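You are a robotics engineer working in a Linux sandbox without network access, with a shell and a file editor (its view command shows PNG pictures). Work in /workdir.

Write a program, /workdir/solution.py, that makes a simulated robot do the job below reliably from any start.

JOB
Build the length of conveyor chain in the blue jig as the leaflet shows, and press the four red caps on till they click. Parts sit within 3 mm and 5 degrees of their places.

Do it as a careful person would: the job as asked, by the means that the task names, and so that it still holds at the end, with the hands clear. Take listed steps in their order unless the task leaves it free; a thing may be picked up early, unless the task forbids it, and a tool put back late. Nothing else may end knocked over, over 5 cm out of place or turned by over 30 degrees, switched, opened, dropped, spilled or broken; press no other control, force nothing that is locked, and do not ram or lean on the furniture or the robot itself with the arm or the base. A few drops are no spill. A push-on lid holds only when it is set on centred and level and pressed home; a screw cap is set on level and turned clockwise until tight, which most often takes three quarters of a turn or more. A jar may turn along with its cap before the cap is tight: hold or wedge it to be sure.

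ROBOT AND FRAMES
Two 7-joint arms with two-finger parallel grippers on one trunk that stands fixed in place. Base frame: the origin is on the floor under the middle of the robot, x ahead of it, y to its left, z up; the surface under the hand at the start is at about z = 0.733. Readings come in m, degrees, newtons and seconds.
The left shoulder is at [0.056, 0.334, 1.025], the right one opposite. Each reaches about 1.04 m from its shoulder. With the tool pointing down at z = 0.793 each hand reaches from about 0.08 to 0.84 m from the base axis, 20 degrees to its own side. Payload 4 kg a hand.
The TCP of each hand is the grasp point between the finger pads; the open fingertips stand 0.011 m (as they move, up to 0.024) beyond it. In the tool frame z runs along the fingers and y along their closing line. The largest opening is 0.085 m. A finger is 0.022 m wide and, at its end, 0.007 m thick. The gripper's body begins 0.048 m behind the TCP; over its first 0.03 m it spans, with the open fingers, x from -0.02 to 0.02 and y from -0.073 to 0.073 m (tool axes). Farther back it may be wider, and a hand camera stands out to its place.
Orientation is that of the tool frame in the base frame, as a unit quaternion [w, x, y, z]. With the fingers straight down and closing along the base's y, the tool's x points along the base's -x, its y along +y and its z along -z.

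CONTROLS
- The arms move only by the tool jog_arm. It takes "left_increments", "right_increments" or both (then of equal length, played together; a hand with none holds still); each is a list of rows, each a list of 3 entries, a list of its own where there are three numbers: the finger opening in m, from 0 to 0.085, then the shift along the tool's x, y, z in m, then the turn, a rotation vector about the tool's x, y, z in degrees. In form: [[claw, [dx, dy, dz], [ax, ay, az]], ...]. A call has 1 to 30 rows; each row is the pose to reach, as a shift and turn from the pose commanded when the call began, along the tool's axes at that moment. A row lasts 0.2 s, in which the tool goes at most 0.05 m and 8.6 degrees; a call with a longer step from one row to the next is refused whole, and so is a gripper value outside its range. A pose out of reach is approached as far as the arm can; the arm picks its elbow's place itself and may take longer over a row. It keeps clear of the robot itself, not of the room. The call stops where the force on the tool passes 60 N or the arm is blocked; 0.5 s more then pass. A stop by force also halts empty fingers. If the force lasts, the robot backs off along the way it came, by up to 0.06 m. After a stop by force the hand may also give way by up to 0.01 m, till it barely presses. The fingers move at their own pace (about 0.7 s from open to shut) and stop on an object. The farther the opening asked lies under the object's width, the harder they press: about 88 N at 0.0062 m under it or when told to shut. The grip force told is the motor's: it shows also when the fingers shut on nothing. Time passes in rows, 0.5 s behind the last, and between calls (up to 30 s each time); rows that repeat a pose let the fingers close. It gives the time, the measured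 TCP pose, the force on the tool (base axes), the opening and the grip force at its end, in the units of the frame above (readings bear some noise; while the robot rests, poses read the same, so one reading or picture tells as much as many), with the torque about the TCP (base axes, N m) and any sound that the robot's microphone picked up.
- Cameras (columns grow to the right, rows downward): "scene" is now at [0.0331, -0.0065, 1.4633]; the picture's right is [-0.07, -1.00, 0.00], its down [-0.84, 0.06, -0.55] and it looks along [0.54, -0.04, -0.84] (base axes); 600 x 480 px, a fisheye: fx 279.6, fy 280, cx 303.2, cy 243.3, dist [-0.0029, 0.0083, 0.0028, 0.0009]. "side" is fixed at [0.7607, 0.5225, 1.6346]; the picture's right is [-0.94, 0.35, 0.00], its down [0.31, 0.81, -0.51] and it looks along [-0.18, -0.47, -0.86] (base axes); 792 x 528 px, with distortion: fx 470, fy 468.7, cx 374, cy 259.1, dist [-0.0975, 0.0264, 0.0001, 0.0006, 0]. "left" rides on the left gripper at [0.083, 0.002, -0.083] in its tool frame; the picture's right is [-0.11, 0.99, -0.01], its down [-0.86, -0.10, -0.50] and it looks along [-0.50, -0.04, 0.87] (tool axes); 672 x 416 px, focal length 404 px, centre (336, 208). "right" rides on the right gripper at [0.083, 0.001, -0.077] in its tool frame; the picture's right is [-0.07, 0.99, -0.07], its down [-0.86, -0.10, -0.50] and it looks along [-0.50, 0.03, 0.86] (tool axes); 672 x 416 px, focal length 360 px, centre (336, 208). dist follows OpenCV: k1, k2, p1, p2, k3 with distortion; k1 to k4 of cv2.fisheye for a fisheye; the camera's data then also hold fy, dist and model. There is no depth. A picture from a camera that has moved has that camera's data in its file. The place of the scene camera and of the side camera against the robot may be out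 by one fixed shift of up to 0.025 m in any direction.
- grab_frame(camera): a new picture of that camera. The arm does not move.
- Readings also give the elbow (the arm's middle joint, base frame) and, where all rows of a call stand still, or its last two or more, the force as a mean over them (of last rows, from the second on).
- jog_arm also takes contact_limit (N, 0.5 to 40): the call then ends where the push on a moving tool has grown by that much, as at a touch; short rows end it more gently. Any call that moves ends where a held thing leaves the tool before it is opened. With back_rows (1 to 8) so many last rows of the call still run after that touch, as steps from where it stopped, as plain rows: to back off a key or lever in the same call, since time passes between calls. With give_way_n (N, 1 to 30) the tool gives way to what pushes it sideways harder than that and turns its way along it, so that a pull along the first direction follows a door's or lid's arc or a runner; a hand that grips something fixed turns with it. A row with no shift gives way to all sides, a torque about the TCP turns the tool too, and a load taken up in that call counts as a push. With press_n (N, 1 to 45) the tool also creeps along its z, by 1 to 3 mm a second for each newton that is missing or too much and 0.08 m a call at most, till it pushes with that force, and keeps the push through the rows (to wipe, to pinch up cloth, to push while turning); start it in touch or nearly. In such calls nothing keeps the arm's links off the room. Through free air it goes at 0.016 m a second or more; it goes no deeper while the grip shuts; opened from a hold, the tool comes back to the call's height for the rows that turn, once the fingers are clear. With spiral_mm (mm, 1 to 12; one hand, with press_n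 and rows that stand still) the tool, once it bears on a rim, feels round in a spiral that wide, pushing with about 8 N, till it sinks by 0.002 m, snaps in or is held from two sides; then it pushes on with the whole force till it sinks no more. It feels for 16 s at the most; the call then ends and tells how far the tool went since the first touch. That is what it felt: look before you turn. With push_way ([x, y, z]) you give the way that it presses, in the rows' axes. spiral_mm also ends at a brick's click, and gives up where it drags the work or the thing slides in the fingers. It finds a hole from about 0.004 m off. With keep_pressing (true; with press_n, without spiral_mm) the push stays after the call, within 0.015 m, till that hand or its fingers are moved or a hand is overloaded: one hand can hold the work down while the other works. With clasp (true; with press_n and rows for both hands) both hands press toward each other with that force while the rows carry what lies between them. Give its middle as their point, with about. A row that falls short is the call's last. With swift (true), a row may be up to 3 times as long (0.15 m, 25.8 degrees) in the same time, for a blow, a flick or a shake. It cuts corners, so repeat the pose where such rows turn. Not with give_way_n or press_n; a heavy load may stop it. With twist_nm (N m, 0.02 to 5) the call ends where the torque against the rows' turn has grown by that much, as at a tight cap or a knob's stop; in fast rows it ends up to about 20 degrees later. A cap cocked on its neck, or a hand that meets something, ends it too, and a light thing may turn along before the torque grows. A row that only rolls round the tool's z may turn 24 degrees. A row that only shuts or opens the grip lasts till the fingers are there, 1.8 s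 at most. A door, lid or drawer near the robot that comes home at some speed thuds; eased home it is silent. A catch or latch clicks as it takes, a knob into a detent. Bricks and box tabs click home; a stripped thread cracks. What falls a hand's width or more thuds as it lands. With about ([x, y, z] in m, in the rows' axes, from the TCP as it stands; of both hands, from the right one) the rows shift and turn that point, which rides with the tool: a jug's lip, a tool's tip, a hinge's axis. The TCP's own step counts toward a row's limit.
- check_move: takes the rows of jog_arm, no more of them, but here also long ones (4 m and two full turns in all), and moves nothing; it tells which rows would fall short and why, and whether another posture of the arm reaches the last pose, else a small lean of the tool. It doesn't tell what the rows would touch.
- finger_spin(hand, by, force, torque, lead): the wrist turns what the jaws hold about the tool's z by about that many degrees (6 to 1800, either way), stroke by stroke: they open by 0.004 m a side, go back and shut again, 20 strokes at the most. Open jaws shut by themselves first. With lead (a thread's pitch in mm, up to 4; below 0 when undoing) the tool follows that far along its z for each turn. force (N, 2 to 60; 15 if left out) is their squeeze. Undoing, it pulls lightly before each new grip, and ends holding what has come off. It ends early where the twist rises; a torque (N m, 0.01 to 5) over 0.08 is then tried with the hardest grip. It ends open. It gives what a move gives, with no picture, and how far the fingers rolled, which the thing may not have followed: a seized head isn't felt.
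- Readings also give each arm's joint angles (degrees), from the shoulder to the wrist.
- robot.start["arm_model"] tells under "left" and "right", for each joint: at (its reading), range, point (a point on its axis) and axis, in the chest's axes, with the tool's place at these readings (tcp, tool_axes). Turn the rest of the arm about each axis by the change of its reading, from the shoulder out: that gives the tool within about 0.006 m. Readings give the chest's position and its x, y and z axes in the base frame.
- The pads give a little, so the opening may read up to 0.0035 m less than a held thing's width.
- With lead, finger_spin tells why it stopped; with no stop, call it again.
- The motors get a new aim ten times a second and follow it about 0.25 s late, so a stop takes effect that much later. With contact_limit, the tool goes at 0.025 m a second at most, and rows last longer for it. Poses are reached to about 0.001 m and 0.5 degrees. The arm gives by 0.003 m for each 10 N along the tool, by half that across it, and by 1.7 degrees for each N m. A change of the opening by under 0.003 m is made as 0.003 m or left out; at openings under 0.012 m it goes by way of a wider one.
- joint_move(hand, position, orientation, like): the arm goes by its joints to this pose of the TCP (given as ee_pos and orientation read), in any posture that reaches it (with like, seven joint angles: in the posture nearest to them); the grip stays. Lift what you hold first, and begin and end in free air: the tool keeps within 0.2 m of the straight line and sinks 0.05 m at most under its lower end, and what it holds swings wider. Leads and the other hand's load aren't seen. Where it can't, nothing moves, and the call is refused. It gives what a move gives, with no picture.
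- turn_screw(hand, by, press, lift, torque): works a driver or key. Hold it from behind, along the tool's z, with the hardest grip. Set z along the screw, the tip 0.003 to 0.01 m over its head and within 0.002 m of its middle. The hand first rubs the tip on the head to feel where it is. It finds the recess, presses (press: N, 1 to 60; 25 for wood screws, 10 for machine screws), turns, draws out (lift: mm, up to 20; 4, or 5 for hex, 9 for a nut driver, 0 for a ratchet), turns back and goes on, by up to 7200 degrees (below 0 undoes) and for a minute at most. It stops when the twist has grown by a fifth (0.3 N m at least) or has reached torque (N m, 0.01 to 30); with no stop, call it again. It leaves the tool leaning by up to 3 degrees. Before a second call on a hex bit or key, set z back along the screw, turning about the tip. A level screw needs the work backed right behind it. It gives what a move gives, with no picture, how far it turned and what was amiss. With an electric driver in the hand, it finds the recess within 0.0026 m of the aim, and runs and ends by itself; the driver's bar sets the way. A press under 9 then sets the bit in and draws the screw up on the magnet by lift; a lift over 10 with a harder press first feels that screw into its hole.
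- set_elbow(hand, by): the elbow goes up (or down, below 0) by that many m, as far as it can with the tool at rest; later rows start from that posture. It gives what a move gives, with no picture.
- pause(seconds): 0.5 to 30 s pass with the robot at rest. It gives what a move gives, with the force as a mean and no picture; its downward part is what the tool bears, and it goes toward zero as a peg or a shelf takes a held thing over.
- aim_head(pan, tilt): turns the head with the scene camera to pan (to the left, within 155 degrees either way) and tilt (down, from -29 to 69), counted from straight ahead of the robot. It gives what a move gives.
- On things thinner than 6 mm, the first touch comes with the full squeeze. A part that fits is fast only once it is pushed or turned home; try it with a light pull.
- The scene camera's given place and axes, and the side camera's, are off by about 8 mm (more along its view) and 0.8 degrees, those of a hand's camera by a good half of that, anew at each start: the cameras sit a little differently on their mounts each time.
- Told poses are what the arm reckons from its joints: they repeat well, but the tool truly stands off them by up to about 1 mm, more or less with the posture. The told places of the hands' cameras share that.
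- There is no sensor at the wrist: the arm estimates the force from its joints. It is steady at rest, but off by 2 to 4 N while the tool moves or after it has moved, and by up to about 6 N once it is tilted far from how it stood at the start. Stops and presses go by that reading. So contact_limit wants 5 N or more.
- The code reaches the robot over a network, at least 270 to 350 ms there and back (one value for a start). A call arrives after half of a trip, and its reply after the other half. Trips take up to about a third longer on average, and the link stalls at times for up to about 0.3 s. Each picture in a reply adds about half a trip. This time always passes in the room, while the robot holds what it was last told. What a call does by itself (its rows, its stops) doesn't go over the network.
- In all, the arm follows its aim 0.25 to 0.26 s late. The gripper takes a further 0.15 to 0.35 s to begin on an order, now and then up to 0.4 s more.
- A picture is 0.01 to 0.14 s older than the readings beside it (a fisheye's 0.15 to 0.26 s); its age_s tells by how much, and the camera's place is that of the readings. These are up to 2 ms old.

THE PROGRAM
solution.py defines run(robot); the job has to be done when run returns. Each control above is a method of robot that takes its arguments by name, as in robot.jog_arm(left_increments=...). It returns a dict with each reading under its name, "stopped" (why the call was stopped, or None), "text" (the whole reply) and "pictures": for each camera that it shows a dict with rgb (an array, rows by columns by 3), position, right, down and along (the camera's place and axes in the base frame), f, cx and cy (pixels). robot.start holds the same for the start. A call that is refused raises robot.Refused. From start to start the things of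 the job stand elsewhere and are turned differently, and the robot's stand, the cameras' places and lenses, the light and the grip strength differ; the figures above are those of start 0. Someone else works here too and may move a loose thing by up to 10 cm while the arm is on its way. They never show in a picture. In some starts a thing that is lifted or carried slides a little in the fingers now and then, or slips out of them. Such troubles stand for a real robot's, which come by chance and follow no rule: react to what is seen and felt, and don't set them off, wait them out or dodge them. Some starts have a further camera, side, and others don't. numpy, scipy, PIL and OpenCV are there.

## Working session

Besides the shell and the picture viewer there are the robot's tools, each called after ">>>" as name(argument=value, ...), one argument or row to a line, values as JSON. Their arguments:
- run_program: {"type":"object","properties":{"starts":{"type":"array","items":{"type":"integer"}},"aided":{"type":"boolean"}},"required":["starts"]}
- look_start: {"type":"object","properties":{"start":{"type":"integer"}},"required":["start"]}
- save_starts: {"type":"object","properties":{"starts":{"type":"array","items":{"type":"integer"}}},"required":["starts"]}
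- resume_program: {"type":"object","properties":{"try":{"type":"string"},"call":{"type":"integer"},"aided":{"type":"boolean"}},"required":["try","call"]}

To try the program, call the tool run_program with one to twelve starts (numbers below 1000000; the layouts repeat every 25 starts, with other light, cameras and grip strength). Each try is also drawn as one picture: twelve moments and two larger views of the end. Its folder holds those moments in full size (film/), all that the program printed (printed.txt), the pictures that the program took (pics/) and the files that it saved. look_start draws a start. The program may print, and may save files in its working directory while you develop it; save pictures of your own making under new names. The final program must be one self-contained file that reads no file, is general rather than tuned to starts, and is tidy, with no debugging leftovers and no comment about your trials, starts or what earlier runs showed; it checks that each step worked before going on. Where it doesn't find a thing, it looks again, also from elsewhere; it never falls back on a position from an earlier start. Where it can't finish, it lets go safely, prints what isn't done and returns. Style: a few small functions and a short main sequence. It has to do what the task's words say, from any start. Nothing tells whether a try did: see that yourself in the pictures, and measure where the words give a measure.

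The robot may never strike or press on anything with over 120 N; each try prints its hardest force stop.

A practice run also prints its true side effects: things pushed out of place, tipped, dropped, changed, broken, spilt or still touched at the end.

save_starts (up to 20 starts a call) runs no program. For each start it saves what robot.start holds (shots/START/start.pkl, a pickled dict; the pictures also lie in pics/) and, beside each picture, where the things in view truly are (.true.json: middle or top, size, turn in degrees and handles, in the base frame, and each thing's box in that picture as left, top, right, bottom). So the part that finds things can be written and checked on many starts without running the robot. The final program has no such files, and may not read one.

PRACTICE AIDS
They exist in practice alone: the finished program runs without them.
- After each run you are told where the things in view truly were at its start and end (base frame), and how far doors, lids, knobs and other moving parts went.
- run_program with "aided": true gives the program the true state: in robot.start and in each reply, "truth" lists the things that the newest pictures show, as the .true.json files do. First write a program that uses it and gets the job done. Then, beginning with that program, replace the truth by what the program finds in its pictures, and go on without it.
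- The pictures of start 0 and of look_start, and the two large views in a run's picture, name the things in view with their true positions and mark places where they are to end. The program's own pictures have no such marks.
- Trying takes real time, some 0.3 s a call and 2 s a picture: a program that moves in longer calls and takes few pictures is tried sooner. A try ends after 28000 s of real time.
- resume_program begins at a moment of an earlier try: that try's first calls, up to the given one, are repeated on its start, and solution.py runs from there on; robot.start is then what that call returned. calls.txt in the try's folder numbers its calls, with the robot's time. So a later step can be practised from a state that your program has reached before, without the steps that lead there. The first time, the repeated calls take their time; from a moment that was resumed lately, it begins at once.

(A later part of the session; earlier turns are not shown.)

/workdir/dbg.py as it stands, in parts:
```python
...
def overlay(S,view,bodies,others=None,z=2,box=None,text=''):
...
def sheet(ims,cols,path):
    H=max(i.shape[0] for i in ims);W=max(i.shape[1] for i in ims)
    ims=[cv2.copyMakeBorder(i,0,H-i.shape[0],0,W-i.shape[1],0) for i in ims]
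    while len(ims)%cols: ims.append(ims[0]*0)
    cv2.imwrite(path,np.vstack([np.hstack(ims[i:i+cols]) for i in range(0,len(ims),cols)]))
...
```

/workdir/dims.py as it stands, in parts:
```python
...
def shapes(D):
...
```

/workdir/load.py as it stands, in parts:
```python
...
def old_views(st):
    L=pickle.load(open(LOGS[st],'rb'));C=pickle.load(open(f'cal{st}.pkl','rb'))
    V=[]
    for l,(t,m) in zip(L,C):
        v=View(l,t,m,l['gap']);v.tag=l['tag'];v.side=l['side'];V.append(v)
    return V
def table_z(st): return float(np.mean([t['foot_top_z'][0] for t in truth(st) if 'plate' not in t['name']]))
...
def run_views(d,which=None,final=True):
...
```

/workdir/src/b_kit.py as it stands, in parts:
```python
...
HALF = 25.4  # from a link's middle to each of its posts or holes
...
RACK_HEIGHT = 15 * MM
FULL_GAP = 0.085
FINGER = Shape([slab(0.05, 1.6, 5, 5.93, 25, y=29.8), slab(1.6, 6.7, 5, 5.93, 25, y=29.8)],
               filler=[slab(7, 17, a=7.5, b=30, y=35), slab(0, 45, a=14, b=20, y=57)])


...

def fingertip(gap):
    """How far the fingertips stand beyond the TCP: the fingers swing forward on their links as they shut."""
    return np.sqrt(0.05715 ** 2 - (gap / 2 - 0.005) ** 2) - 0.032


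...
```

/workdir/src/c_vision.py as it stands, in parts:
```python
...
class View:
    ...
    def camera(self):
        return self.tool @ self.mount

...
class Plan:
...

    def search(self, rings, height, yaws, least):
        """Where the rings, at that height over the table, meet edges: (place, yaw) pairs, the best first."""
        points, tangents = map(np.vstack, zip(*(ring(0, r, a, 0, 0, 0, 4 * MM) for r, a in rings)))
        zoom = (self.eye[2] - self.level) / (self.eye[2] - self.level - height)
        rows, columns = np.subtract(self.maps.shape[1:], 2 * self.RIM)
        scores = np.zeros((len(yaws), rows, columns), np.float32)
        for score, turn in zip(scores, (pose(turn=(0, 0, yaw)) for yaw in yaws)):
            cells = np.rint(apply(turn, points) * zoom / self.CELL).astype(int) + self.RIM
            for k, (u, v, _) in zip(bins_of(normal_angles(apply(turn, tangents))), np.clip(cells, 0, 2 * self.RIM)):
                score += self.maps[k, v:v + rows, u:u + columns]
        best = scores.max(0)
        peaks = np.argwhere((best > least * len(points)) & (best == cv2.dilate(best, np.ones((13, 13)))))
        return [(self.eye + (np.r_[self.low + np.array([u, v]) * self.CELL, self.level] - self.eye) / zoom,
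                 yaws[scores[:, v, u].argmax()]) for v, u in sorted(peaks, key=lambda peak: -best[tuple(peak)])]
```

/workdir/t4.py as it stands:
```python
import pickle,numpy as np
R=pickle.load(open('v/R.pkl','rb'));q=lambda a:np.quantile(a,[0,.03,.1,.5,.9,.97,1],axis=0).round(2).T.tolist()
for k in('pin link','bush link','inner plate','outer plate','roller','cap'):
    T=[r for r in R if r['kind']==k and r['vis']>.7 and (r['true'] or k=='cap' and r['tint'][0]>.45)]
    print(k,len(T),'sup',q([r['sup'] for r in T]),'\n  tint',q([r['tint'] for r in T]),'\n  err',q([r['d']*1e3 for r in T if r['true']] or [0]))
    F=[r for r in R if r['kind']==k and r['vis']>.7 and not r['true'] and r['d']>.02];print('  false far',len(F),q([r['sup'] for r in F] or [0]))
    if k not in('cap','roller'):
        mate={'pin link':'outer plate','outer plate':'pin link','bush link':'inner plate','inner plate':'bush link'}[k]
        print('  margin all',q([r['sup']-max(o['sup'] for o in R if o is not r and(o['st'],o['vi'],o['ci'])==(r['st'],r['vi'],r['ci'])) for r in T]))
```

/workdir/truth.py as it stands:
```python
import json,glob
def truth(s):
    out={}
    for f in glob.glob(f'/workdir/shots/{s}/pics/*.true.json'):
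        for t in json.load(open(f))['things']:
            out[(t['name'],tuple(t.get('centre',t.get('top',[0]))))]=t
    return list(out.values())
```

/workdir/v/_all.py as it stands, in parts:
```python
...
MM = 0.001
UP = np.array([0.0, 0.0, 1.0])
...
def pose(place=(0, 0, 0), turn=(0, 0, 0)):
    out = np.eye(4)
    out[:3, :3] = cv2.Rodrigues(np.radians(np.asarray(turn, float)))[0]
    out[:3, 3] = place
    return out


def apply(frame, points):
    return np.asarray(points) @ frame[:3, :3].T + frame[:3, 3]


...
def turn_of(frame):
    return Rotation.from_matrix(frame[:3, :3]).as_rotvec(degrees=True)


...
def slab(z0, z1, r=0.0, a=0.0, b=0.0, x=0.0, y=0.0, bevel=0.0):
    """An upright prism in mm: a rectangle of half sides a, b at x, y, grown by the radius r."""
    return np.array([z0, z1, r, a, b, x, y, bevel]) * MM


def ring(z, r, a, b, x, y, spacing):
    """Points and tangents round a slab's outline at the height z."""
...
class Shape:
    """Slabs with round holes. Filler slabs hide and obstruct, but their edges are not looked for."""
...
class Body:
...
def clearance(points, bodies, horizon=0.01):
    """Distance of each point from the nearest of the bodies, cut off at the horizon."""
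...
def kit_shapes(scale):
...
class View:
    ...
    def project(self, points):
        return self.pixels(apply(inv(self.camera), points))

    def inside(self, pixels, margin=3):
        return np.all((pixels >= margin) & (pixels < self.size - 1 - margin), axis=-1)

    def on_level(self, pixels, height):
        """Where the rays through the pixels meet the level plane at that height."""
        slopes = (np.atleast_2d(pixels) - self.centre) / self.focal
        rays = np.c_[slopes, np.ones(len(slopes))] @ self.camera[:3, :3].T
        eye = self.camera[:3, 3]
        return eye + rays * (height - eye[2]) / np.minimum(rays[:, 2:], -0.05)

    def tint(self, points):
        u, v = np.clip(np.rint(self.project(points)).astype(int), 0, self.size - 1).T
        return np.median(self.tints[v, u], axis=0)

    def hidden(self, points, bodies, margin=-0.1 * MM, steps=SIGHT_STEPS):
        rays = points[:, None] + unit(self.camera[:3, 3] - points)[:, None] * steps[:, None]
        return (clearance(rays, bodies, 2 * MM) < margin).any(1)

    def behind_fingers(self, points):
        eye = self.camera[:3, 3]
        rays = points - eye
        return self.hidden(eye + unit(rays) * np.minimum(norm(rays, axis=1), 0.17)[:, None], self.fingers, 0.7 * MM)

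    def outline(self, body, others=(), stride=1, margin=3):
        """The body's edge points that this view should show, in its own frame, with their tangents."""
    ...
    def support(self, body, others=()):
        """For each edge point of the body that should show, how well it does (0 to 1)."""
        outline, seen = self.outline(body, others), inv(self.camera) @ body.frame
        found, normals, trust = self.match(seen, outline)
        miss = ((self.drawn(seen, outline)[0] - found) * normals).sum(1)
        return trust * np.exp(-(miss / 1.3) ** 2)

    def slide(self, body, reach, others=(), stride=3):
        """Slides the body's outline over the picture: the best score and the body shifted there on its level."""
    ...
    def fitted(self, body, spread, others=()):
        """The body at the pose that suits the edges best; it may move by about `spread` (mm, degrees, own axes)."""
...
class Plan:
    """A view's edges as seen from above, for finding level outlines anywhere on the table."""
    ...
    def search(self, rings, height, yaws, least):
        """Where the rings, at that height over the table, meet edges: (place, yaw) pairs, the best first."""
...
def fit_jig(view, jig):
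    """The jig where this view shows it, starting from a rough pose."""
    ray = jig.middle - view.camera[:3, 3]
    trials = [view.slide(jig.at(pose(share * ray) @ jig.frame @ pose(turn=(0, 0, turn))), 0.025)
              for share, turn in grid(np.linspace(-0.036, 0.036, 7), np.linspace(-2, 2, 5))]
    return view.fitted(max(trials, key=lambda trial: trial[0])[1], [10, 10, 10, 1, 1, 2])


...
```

```bash
cd /workdir && sed -i 's/self.low + np.array(\[u, v\]) \* self.CELL/self.low + np.add((u, v), self.RIM) * self.CELL/' src/c_vision.py
python3 t3.py | tail -25; python3 t4.py | tail -30
```

```text
0 11 2.88 0.06
1 11 1.92 0.05
2 11 2.81 0.05
4 11 1.62 0.04
5 11 1.97 0.06
6 11 2.01 0.05
miss 7 0 outer plate [ 0.78  -0.257  0.756] [562.  39.]
miss 7 1 roller [ 0.574 -0.032  0.746] [201. 265.]
miss 7 1 roller [ 0.831 -0.065  0.746] [612. 251.]
miss 7 10 roller [ 0.574 -0.032  0.746] [593.  97.]
7 11 2.23 0.06
miss 24 2 inner plate [ 0.679 -0.305  0.756] [580.  84.]
miss 24 5 inner plate [ 0.619 -0.304  0.756] [590. 102.]
miss 24 17 outer plate [ 0.737 -0.32   0.756] [533.  73.]
miss 24 34 roller [0.508 0.006 0.747] [469.  25.]
24 42 1.56 0.03
3 18 1.05 0.03
miss 9 6 inner plate [ 0.579 -0.391  0.747] [336. 334.]
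9 18 0.87 0.04
pin link 49 sup [0.74, 0.75, 0.78, 0.84, 0.89, 0.9, 0.92] 
  tint [[-0.11, -0.03, -0.02, 0.08, 0.19, 0.21, 0.22], [-0.05, 0.23, 0.44, 0.72, 0.92, 1.0, 1.01], [-0.56, -0.56, -0.37, -0.06, 0.21, 0.29, 0.41]] 
  err [0.18, 0.19, 0.22, 0.5, 1.38, 1.7, 2.06]
  false far 1624 [0.06, 0.1, 0.13, 0.22, 0.32, 0.37, 0.52]
  margin all [-0.07, -0.0, 0.04, 0.12, 0.17, 0.21, 0.24]
bush link 108 sup [0.44, 0.52, 0.6, 0.74, 0.83, 0.86, 0.89] 
  tint [[-0.07, -0.06, -0.05, -0.03, -0.0, 0.02, 0.03], [-0.2, -0.19, -0.16, -0.11, -0.06, -0.04, -0.01], [0.54, 0.59, 0.72, 1.03, 1.29, 1.33, 1.43]] 
  err [0.16, 0.23, 0.37, 0.81, 1.86, 2.72, 3.16]
  false far 1702 [0.04, 0.1, 0.14, 0.22, 0.31, 0.35, 0.43]
  margin all [-0.38, -0.02, 0.03, 0.12, 0.2, 0.28, 0.31]
inner plate 85 sup [0.38, 0.53, 0.64, 0.82, 0.88, 0.9, 0.92] 
  tint [[-0.09, -0.07, -0.05, -0.02, 0.02, 0.04, 0.05], [-0.2, -0.19, -0.18, -0.11, -0.08, -0.06, -0.05], [0.54, 0.79, 0.82, 1.21, 1.42, 1.48, 1.5]] 
  err [0.15, 0.28, 0.41, 0.91, 2.7, 3.43, 3.97]
  false far 3499 [0.03, 0.13, 0.17, 0.28, 0.38, 0.42, 0.62]
  margin all [-0.12, 0.01, 0.09, 0.17, 0.23, 0.29, 0.38]
outer plate 48 sup [0.61, 0.63, 0.69, 0.86, 0.96, 0.98, 0.98] 
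  tint [[0.03, 0.08, 0.1, 0.19, 0.28, 0.31, 0.31], [0.56, 0.56, 0.6, 0.75, 1.07, 1.1, 1.11], [-0.27, -0.17, 0.0, 0.42, 0.56, 0.65, 0.69]] 
  err [0.13, 0.14, 0.36, 0.87, 2.24, 3.03, 3.33]
  false far 3504 [0.05, 0.13, 0.17, 0.28, 0.39, 0.44, 0.6]
  margin all [-0.1, 0.02, 0.05, 0.18, 0.32, 0.46, 0.48]
roller 333 sup [0.39, 0.54, 0.6, 0.75, 0.85, 0.89, 0.92] 
  tint [[-0.1, -0.09, -0.07, -0.02, 0.02, 0.03, 0.06], [-0.25, -0.16, -0.13, -0.06, -0.01, -0.0, 0.02], [-0.69, -0.56, -0.36, 0.11, 0.43, 0.53, 0.68]] 
  err [0.06, 0.17, 0.28, 0.71, 1.61, 2.19, 3.6]
  false far 693 [0.13, 0.17, 0.2, 0.36, 0.51, 0.55, 0.68]
cap 256 sup [0.11, 0.28, 0.49, 0.8, 0.89, 0.95, 0.99] 
  tint [[0.46, 0.67, 0.77, 1.01, 1.19, 1.25, 1.35], [-0.42, -0.37, -0.28, -0.11, 0.21, 0.39, 0.48], [0.54, 0.67, 0.77, 1.12, 1.37, 1.49, 1.57]] 
  err [0.1, 0.23, 0.52, 1.14, 2.89, 3.17, 3.29]
  false far 474 [0.11, 0.15, 0.2, 0.44, 0.85, 0.93, 0.99]
```

```bash
cd /workdir && cat > t4.py <<'EOF'
from load import *
R=pickle.load(open('v/R.pkl','rb'))
for st in(0,1,2,4,5,6,7,9):
    print(st,[round(1e3*np.median([r['d'] for r in R if r['st']==st and r['vi']==i and r['true']] or [0]),1).item() for i in range(11)])
ims=[]
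for st in (7,):
    V,c=run_views(f'009_start{st}',[0,1,2,5,6,7]);jig=Body('jig',kit_shapes(c['scale'])['jig'],c['jig'])
    for v in V:
        j2=fit_jig(v,jig);print(v.support(jig).mean().round(2),v.support(j2).mean().round(2),((j2.frame-jig.frame)[:3,3]*1e3).round(1),turn_of(j2.frame@inv(jig.frame)).round(2))
        ims.append(dbg.overlay(S,v,[jig]+v.fingers,z=1))
dbg.sheet(ims,3,'v/a.png')
EOF
python3 t4.py | tail -30
```

```text
0 [1.1, 0.7, 0.3, 1.6, 0.7, 0.7, 0.5, 0.3, 1.1, 1.3, 1.2]
1 [0.9, 1.3, 1.4, 0.7, 1.0, 1.5, 1.9, 1.8, 1.1, 0.8, 1.3]
2 [1.6, 1.6, 1.4, 0.8, 1.8, 1.1, 1.2, 1.4, 1.0, 0.7, 1.3]
4 [0.5, 0.6, 0.5, 0.6, 0.3, 0.9, 0.4, 0.4, 0.9, 1.0, 0.8]
5 [0.9, 0.9, 0.6, 1.4, 1.1, 0.7, 0.9, 0.9, 0.9, 0.6, 0.6]
6 [0.8, 0.6, 0.7, 0.7, 0.9, 0.6, 1.1, 1.0, 0.7, 0.4, 1.1]
7 [1.6, 2.2, 2.0, 3.2, 1.0, 1.2, 1.6, 2.1, 1.6, 1.2, 2.0]
9 [0.9, 0.8, 0.6, 0.8, 3.4, 1.0, 0.9, 0.9, 0.7, 0.7, 1.0]
0.72 0.74 [-0.4 -0.4  0.8] [0.11 1.06 0.06]
0.68 0.81 [-0.4 -0.2 -0.5] [ 0.22  0.44 -0.02]
0.74 0.8 [ 0.1 -0.7 -0.3] [0.3  0.24 0.17]
0.73 0.77 [-0.2 -0.4  1.3] [-0.04  0.63  0.07]
0.67 0.72 [-0.   0.9 -0.6] [0.   0.   0.03]
0.8 0.83 [ 0.2 -0.3 -0.4] [0.07 0.42 0.05]
```

View /workdir/v/a.png

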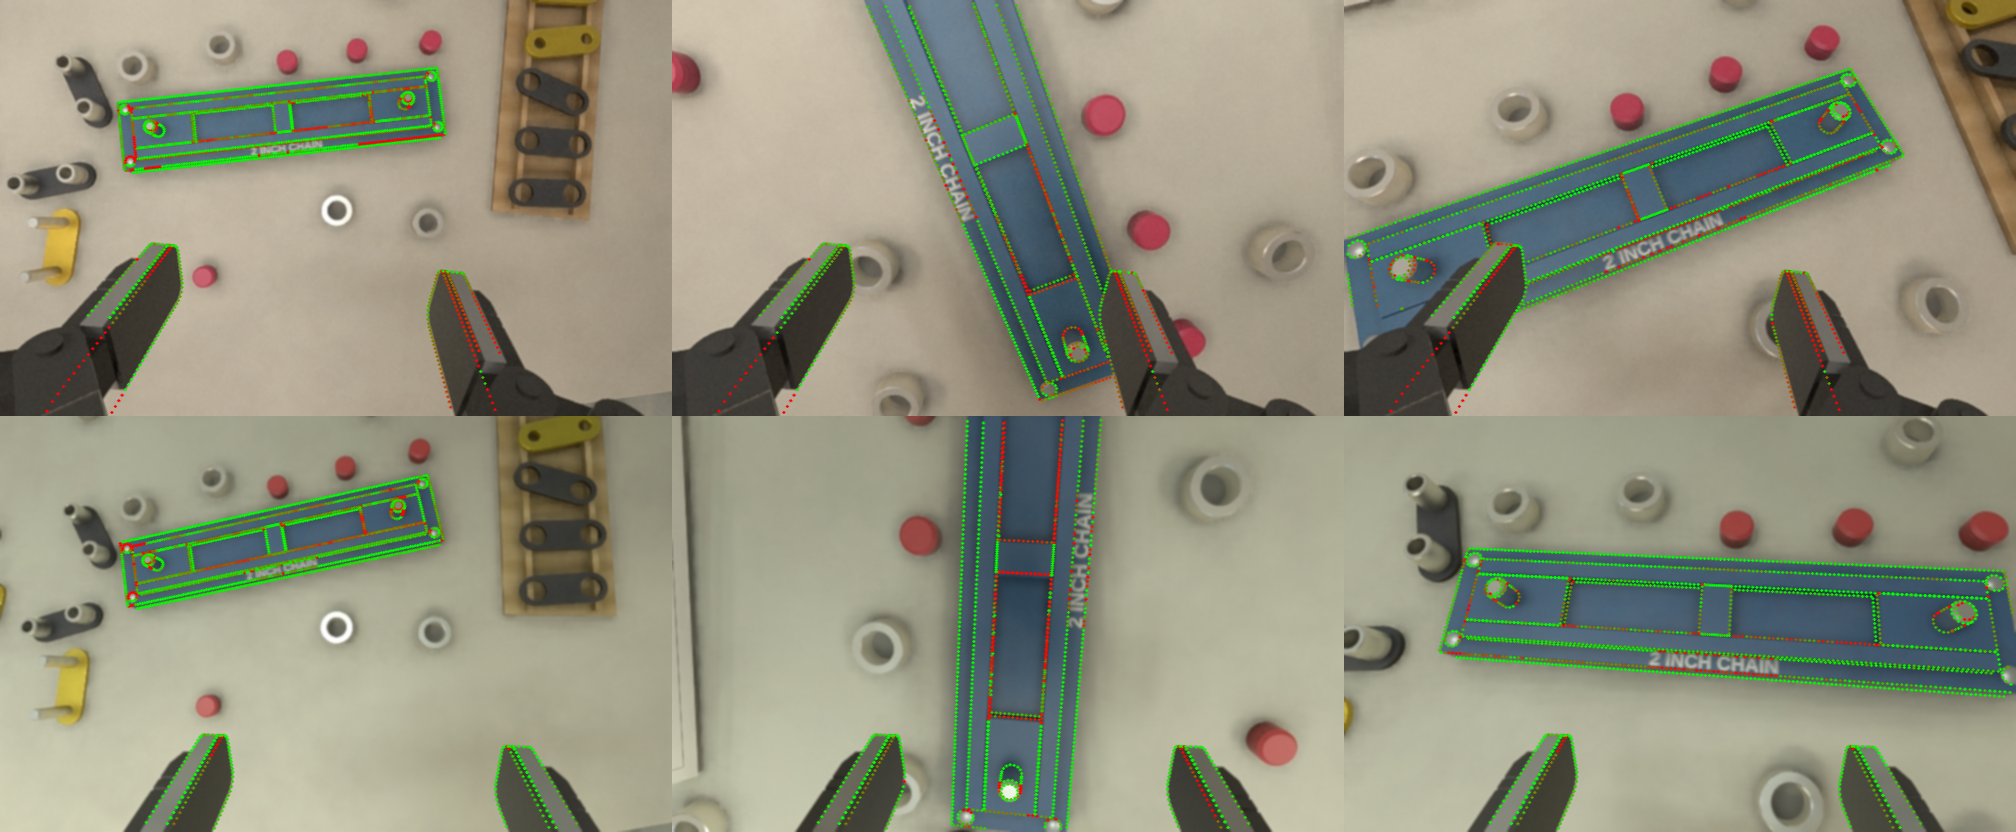

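```bash
cd /workdir && python3 - <<'EOF'
s=open('src/b_kit.py').read()
s=s.replace('''def fingertip(gap):''','''def leaflet_shape(scale):
    return Shape([slab(0, 0, a=220, b=165, y=165), slab(0, 0, a=70, b=139, y=148.5),
                  slab(0, 0, a=209.3, b=46.3, y=148.5)],
                 filler=[slab(-40, 0, a=220, b=165, y=165)], scale=scale, spacing=5)


def colour_of(tint):
    red, yellow, dark = tint
    if red > 0.45:
        return {"red"}
    grey = abs(red) < 0.14 and -0.33 < yellow < 0.1
    return {name for name, fits in [("yellow", yellow > 0.3 or dark < -0.25), ("black", grey and dark > 0.35),
                                    ("steel", grey and dark < 0.8)] if fits}


def fingertip(gap):''')
s=s.replace('''FULL_GAP = 0.085
''','''FULL_GAP = 0.085
COLOURS = {"pin link": "yellow", "bush link": "black", "roller": "steel",
           "inner plate": "black", "outer plate": "yellow", "cap": "red"}
''')
open('src/b_kit.py','w').write(s)
s=open('src/e_scene.py').read()+'''

class Scene:
    """The fixed things, the parts that lie loose and the parts that are built in."""
    LOW, HIGH = (0.24, -0.6), (1.04, 0.54)

    def __init__(self, jig_frame, scale):
        self.scale, self.shapes, self.table = scale, kit_shapes(scale), jig_frame[2, 3]
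        self.jig = Body("jig", self.shapes["jig"], jig_frame)
        self.fixed, self.loose, self.built, self.seen_from = [self.jig], [], [], {}

    def find_leaflet(self, view):
        trials = [view.slide(Body("leaflet", shape, pose(self.jig.frame[:3, 3], (0, 0, yaw - 90))
                                  @ pose((0, 0.245, 0), (62, 0, 0))), 0.07)
                  for shape in map(leaflet_shape, np.arange(0.84, 1.13, 0.02)) for yaw in np.arange(-18, 19, 1.5)]
        score, leaflet = max(trials, key=lambda trial: trial[0])
        if score > 0.6:
            self.fixed.append(leaflet)
        return score > 0.6

    def guesses(self, view):
        """For each outline in the view that could be a part, the parts that it could be."""
        plan, size = Plan(view, self.table, self.LOW, self.HIGH), self.scale * MM
        flat = [("pin link", 0), ("bush link", 0)] + list(itertools.product(["inner plate", "outer plate"],
                                                                            [RACK_HEIGHT, 0]))
        for rings, height, yaws, least, kinds in [([(14.85, HALF)], 4, np.arange(0, 180, 6), 0.45, flat),
                                                  ([(14.85, HALF)], 19, np.arange(0, 180, 6), 0.45, flat),
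                                                  ([(15.7, 0), (10.3, 0)], 16, [0], 0.45, [("roller", 0)]),
                                                  ([(11.25, 0)], 9, [0], 0.4, [("cap", 0)])]:
            for place, yaw in plan.search(np.multiply(rings, size), height * size, yaws, least):
                top = (3 if kinds is flat else height) * size
                yield [Body(kind, self.shapes[kind],
                            pose(view.on_level(view.project(place), self.table + level + top)[0] - UP * top,
                                 (0, 0, yaw))) for kind, level in kinds]

    def in_sight(self, view, part):
        middle = part.middle[None]
        return (view.inside(view.project(part.middle), 10) and not view.behind_fingers(middle)[0]
                and not view.hidden(middle, self.fixed, steps=np.arange(0, 0.4, 0.008))[0])

    def judged(self, view, part):
        """How well the view bears the part out (0 to 1; None if it can't tell), and the part fitted to it."""
        if not self.in_sight(view, part):
            return None, part
        _, top, radius, half = part.shape.slabs[0][:4]
        spots = ring(top, radius * (0.82 if part.kind == "roller" else 0.55), half / 4, 0, 0, 0, 4 * MM)[0]
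        if COLOURS[part.kind] not in colour_of(view.tint(apply(part.frame, spots))):
            return 0.0, part
        part = view.fitted(part, [3, 3, 0, 0, 0, 5 * (half > 0)], self.fixed)
        support = view.support(part, self.fixed)
        if len(support) < 0.7 * len(view.outline(part, margin=-1000)[0]):
            return None, part
        return support.mean(), part

    def notice(self, view):
        """Brings the list of loose parts up to date with the view."""
        found = []
        for guesses in self.guesses(view):
            for score, part in map(lambda guess: self.judged(view, guess), guesses):
                if score and score > 0.3:
                    found.append((score, part))
        return found
'''
open('src/e_scene.py','w').write(s)
EOF
cat > t3.py <<'EOF'
from load import *
KN={'chain roller':'roller','retaining cap':'cap'}
def sets():
    for st in(0,1,2,4,5,6,7):
        V,c=run_views(f'009_start{st}');yield st,V,c['jig'],c['scale'],8
    for st,j,s,lf in((24,(0.6057,-0.0452,90.6),.99,1),(3,(0.5843,-0.0408,96.5),.932,1),(9,(0.5971,-0.0972,82.1),1.075,1)):
        yield st,old_views(st),pose((*j[:2],table_z(st)),(0,0,j[2])),s,lf
if __name__=='__main__':
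  R=[]
  for st,V,jf,sc,lf in sets():
    W=Scene(jf,sc);t0=time.time();ok=W.find_leaflet(V[lf]);t1=time.time();T=truth(st)
    for vi,v in enumerate(V):
        for s,b in W.notice(v):
            near=min(T,key=lambda t:norm(np.array(t['centre'][:2])-b.frame[:2,3]));d=norm(np.array(near['centre'][:2])-b.frame[:2,3]);lv=b.frame[2,3]-W.table>.005
            _,top,r,h=b.shape.slabs[0][:4];su=v.support(b,W.fixed)
            R.append(dict(st=st,vi=vi,kind=b.kind,lv=lv,sup=s,n=len(su),d=d,near=near['name'],true=KN.get(near['name'],near['name'])==b.kind and d<.006 and lv==('plate' in b.kind),p=b.frame[:3,3],px=v.project(b.middle),
                around=v.tint(apply(b.frame,ring(0,r+.008,h,0,0,0,.004)[0])),hole=v.tint(apply(b.frame,[(h,0,b.shape.high[2]),(-h,0,b.shape.high[2])])),own=v.tint(apply(b.frame,ring(top,r*(.82 if b.kind=='roller' else .55),h/4,0,0,0,.004)[0])),
                im=dbg.overlay(S,v,[b],z=1,box=(*v.project(b.middle),60),text=f'{b.kind[:5]} {s:.2f}') if s>.45 and d>.006 else None))
    print(st,ok,round(t1-t0,1),round((time.time()-t1)/len(V),2))
  pickle.dump(R,open('v/R.pkl','wb'))
EOF
python3 t3.py | tail; cat > t4.py <<'EOF'
from load import *
R=pickle.load(open('v/R.pkl','rb'));q=lambda a:np.quantile(a,[0,.03,.1,.5,.9,.97,1],axis=0).round(2).T.tolist()
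for k in('pin link','bush link','inner plate','outer plate','roller'):
    T=[r for r in R if r['kind']==k and r['true']]
    T=[r for r in T if not any(o['sup']>r['sup'] and (o['st'],o['vi'])==(r['st'],r['vi']) and norm(o['p']-r['p'])<.02 for o in T)]
    print(k,len(T),q([r['sup'] for r in T]),'\n around',q([r['around'] for r in T]),'\n hole-own dark',q([r['hole'][2]-r['own'][2] for r in T]))
    riv=lambda r:[o for o in R if not o['true'] and(o['st'],o['vi'])==(r['st'],r['vi']) and norm((o['p']-r['p'])[:2])<.035]
    print('  margin',q([r['sup']-max([o['sup'] for o in riv(r)]+[0]) for r in T]),q([(r['sup']-.4)*r['n']-max([(o['sup']-.4)*o['n'] for o in riv(r)]+[0]) for r in T]))
F=[r for r in R if r['im'] is not None and r['d']>.04 and (r['kind']!='cap' or r['sup']<.6)];F.sort(key=lambda r:-r['sup'])
print(len(F));dbg.sheet([r['im'] for r in F[:48]],12,'v/a.png')
EOF
python3 t4.py | tail -30
```

```text
0 True 2.1 2.25
1 True 1.9 1.09
2 True 1.9 1.53
4 True 1.9 1.04
5 True 1.9 1.71
6 True 1.5 1.24
7 True 1.3 1.29
24 False 1.0 0.64
3 True 1.6 0.6
9 True 1.5 0.52
pin link 51 [0.74, 0.74, 0.77, 0.84, 0.89, 0.9, 0.92] 
 around [[-0.01, -0.01, -0.0, 0.0, 0.01, 0.02, 0.02], [-0.01, -0.01, -0.01, -0.0, 0.01, 0.02, 0.05], [0.02, 0.03, 0.04, 0.08, 0.2, 0.23, 0.3]] 
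 hole-own dark [-0.22, -0.19, -0.16, -0.06, 0.01, 0.07, 0.24]
  margin [-0.07, -0.0, 0.04, 0.12, 0.17, 0.21, 0.24] [12.92, 41.57, 55.12, 80.9, 101.22, 106.62, 113.1]
bush link 113 [0.55, 0.57, 0.63, 0.74, 0.83, 0.86, 0.89] 
 around [[-0.01, -0.01, -0.01, -0.0, 0.01, 0.01, 0.02], [-0.02, -0.01, -0.01, 0.0, 0.02, 0.05, 0.06], [-0.03, -0.01, 0.03, 0.1, 0.25, 0.31, 0.52]] 
 hole-own dark [-0.46, -0.38, -0.25, 0.02, 0.31, 0.64, 0.98]
  margin [0.01, 0.06, 0.08, 0.15, 0.23, 0.3, 0.69] [37.29, 41.08, 52.9, 76.0, 103.05, 117.26, 132.95]
inner plate 91 [0.42, 0.6, 0.66, 0.82, 0.88, 0.9, 0.92] 
 around [[0.08, 0.1, 0.11, 0.16, 0.2, 0.23, 0.26], [0.02, 0.05, 0.09, 0.17, 0.33, 0.42, 0.46], [0.21, 0.28, 0.42, 0.65, 0.85, 0.88, 0.93]] 
 hole-own dark [-0.48, -0.43, -0.33, -0.08, 0.17, 0.32, 0.5]
  margin [-0.01, 0.09, 0.12, 0.19, 0.34, 0.4, 0.78] [-2.77, 22.82, 37.76, 60.83, 100.18, 118.89, 135.76]
outer plate 53 [0.62, 0.65, 0.7, 0.86, 0.96, 0.98, 0.98] 
 around [[0.08, 0.1, 0.11, 0.16, 0.2, 0.22, 0.23], [0.04, 0.06, 0.09, 0.19, 0.31, 0.41, 0.45], [0.19, 0.36, 0.44, 0.65, 0.85, 0.93, 0.93]] 
 hole-own dark [0.59, 0.63, 0.68, 0.98, 1.35, 1.62, 1.66]
  margin [0.01, 0.04, 0.05, 0.17, 0.48, 0.5, 0.51] [3.26, 9.7, 15.27, 46.96, 114.62, 134.05, 138.18]
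roller 334 [0.3, 0.52, 0.6, 0.75, 0.84, 0.89, 0.92] 
 around [[-0.04, -0.02, -0.01, 0.0, 0.01, 0.02, 0.03], [-0.07, -0.03, -0.01, 0.0, 0.02, 0.04, 0.07], [0.0, 0.04, 0.07, 0.16, 0.32, 0.43, 0.61]] 
 hole-own dark [0.1, 0.23, 0.32, 0.65, 1.21, 1.53, 2.14]
  margin [0.14, 0.26, 0.39, 0.73, 0.84, 0.89, 0.92] [-13.8, 19.23, 30.15, 59.67, 77.86, 85.54, 91.68]
52
```

View /workdir/v/a.png

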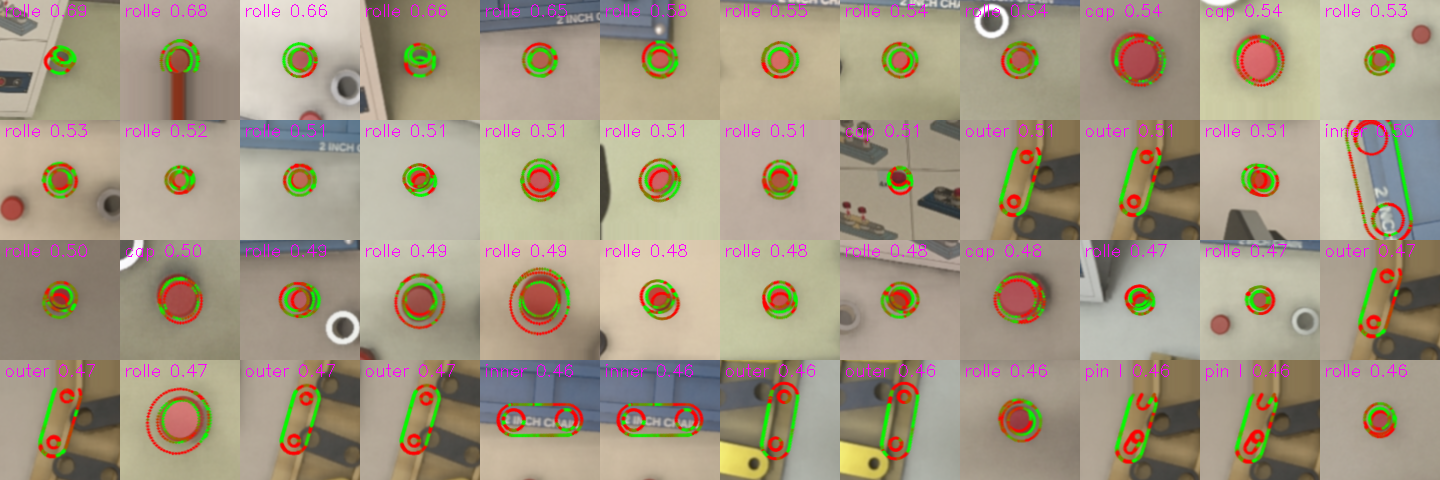

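```bash
cd /workdir && grep -E '^(T|zero|d) ' runs/008_start9/printed.txt | cut -c1-60; python3 - <<'EOF'
s=open('src/e_scene.py').read()
i=s.index('    def guesses(')
s=s[:i]+'''    def guesses(self, view):
        """Parts that the outlines in the view could belong to."""
        plan, size = Plan(view, self.table, self.LOW, self.HIGH), self.scale * MM
        plates, links = ["inner plate", "outer plate"], ["pin link", "bush link"]
        for kinds, level, rings, height in [(links + plates, 0, [(14.85, HALF)], 3),
                                            (plates, RACK_HEIGHT, [(14.85, HALF)], 3),
                                            (["roller"], 0, [(15.7, 0), (10.3, 0)], 16), (["cap"], 0, [(11.25, 0)], 9)]:
            rings = np.multiply(rings, size)
            around = ring(0, rings[0, 0] + 0.008, rings[0, 1], 0, 0, 0, 0.004)[0]
            for place, yaw in plan.search(rings, level + height * size, np.arange(0, 180, 6 if rings[0, 1] else 180)):
                frame = pose(place - UP * height * size, (0, 0, yaw))
                on_wood = view.tint(apply(frame, around))[0] > 0.05
                if on_wood == (level > 0) or not rings[0, 1]:
                    yield from (Body(kind, self.shapes[kind], frame) for kind in kinds)

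    def in_sight(self, view, part):
        middle = part.middle[None]
        return (view.inside(view.project(part.middle), 10) and not view.behind_fingers(middle)[0]
                and not view.hidden(middle, self.fixed + self.built, steps=np.arange(0, 0.4, 0.008))[0])

    def judged(self, view, part):
        """How well the view bears the part out (0 to 1; None if it can't tell), and the part fitted to it."""
        others = self.fixed + self.built
        if not self.in_sight(view, part):
            return None, part
        _, top, radius, half = part.shape.slabs[0][:4]
        spots = ring(top, radius * (0.82 if part.kind == "roller" else 0.55), half / 4, 0, 0, 0, 4 * MM)[0]
        colours = colour_of(view.tint(apply(part.frame, spots)))
        if COLOURS[part.kind] not in colours or "red" in colour_of(view.tint([part.middle])) - colours:
            return 0.0, part
        part = view.fitted(view.slide(part, 0.004, others)[1], [3, 3, 0, 0, 0, 5 * (half > 0)], others)
        support = view.support(part, others)
        return support.mean() if len(support) > 0.7 * len(view.outline(part, margin=-1000)[0]) else None, part

    def notice(self, view):
        """Brings the list of loose parts up to date with the view; returns those that it shows."""
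        eye, claims = view.camera[:3, 3], []
        for guess in self.loose + list(self.guesses(view)):
            (score, part), known = self.judged(view, guess), guess in self.loose
            if score is not None and score > (0.38 if known else 0.55):
                claims.append(((score - 0.35) * len(view.outline(part)[0]) ** 0.5, part))
                self.seen_from[part] = norm(part.middle - eye)
            if known and (score is None or norm(part.middle - eye) > 1.5 * self.seen_from[guess] and score > 0.2):
                claims.append((0, guess))
        before, self.loose = self.loose, []
        for _, part in sorted(claims, key=lambda claim: -claim[0]):
            core = apply(part.frame, part.shape.points[::4] * (0.8, 0.7, 0))[:, :2]
            columns = np.array([(x, y, self.table + z) for x, y in core for z in (0.003, 0.0175)])
            if clearance(columns, self.loose + [self.jig]).min() > 0:
                self.loose.append(part)
        return [part for part in self.loose if part not in before]
'''
open('src/e_scene.py','w').write(s)
s=open('src/c_vision.py').read().replace("height, yaws, least)","height, yaws)").replace("least * len(points)","0.42 * len(points)");open('src/c_vision.py','w').write(s)
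EOF
cat > t5.py <<'EOF'
from load import *
from t3 import sets,KN
from collections import Counter
out={}
for st,V,jf,sc,lf in sets():
    W=Scene(jf,sc);ok=W.find_leaflet(V[lf]);t1=time.time();T=truth(st);ev=[]
    for vi,v in enumerate(V):
        old=W.loose;W.notice(v)
        ev+=[(vi,o.kind,o.frame[:2,3].round(2).tolist()) for o in old if not any(n.kind==o.kind and norm(n.middle-o.middle)<.008 for n in W.loose)]
    miss=[t['name'] for t in T if not any(b.kind==KN.get(t['name'],t['name']) and norm(b.frame[:2,3]-t['centre'][:2])<.005 for b in W.loose)]
    c=Counter(b.kind for b in W.loose);print(st,[c[k] for k in COLOURS],'miss',miss,'dropped',ev,round((time.time()-t1)/len(V),2))
    out[st]=(jf,sc,[(b.kind,b.frame,b.shape.high[0]/.22) for b in W.loose+W.fixed[1:]])
pickle.dump(out,open('worlds.pkl','wb'))
EOF
python3 t5.py | tail -20 | cut -c1-400
```

```text
T r 107.5 err [0.3, 0.0, -0.4] [-0.1, -0.1, -0.2] q [30, 31,
zero r 108.5 err [0.3, -0.3, -0.4] [0.0, -0.1, -0.2] q [30, 
d r 109.7 err [0.4, -0.5, 0.2] [-0.1, 0.1, -0.1] q [28, 35, 
d r 111.1 err [0.1, -0.3, -0.5] [-0.1, 0.1, -0.2] q [28, 36,
d r 112.5 err [0.2, -0.2, 0.1] [-0.1, 0.1, -0.2] q [28, 36, 
d r 113.9 err [0.2, 0.0, -0.1] [-0.1, 0.1, -0.2] q [28, 36, 
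d r 115.3 err [0.0, -0.4, 0.3] [-0.1, 0.1, -0.2] q [28, 37, 
d r 118.7 err [0.1, -0.3, -0.3] [-0.1, 0.1, -0.1] q [28, 39,
d r 119.6 err [0.1, -0.3, -0.0] [-0.1, -0.1, -0.2] q [28, 39
T l 211.4 err [0.0, 0.3, 0.1] [0.0, -0.2, -0.1] q [22, 32, -
zero l 212.4 err [0.2, 0.0, -0.4] [0.0, -0.1, -0.1] q [22, 3
d l 213.6 err [-0.2, 0.3, -0.2] [0.0, -0.1, -0.1] q [20, 36,
d l 215.0 err [-0.0, 0.3, -0.6] [0.1, -0.1, -0.1] q [20, 36,
d l 216.3 err [0.3, 0.3, 0.2] [0.1, -0.1, -0.1] q [21, 37, -
d l 217.7 err [-0.3, 0.5, 0.2] [0.1, -0.1, -0.1] q [21, 37, 
d l 219.1 err [0.3, -0.2, 0.5] [0.0, -0.1, -0.1] q [21, 37, 
d l 222.5 err [0.2, 0.5, -0.5] [0.1, -0.1, -0.1] q [22, 40, 
d l 223.5 err [0.3, 0.4, -0.0] [0.0, -0.1, -0.1] q [22, 40, 
0 [1, 3, 6, 3, 3, 4] miss ['pin link'] dropped [(9, 'pin link', [0.66, 0.07])] 0.81
1 [2, 3, 6, 3, 2, 4] miss [] dropped [] 0.55
2 [2, 3, 6, 3, 2, 4] miss [] dropped [(10, 'outer plate', [0.38, 0.07])] 0.67
4 [2, 3, 6, 3, 2, 4] miss [] dropped [] 0.47
5 [1, 3, 6, 3, 2, 4] miss ['pin link'] dropped [(10, 'pin link', [0.59, 0.29])] 0.7
6 [1, 3, 6, 3, 2, 4] miss ['pin link'] dropped [(8, 'outer plate', [0.82, 0.17]), (9, 'pin link', [0.7, 0.31])] 0.62
7 [2, 3, 6, 3, 2, 4] miss [] dropped [] 0.64
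24 [2, 3, 6, 3, 2, 4] miss [] dropped [(25, 'bush link', [0.69, 0.08])] 0.36
3 [2, 2, 5, 3, 2, 3] miss ['bush link', 'chain roller'] dropped [(14, 'outer plate', [0.62, 0.2]), (15, 'outer plate', [0.52, 0.24])] 0.34
9 [2, 3, 6, 2, 1, 3] miss ['inner plate', 'outer plate'] dropped [(14, 'outer plate', [0.46, -0.11])] 0.34
```

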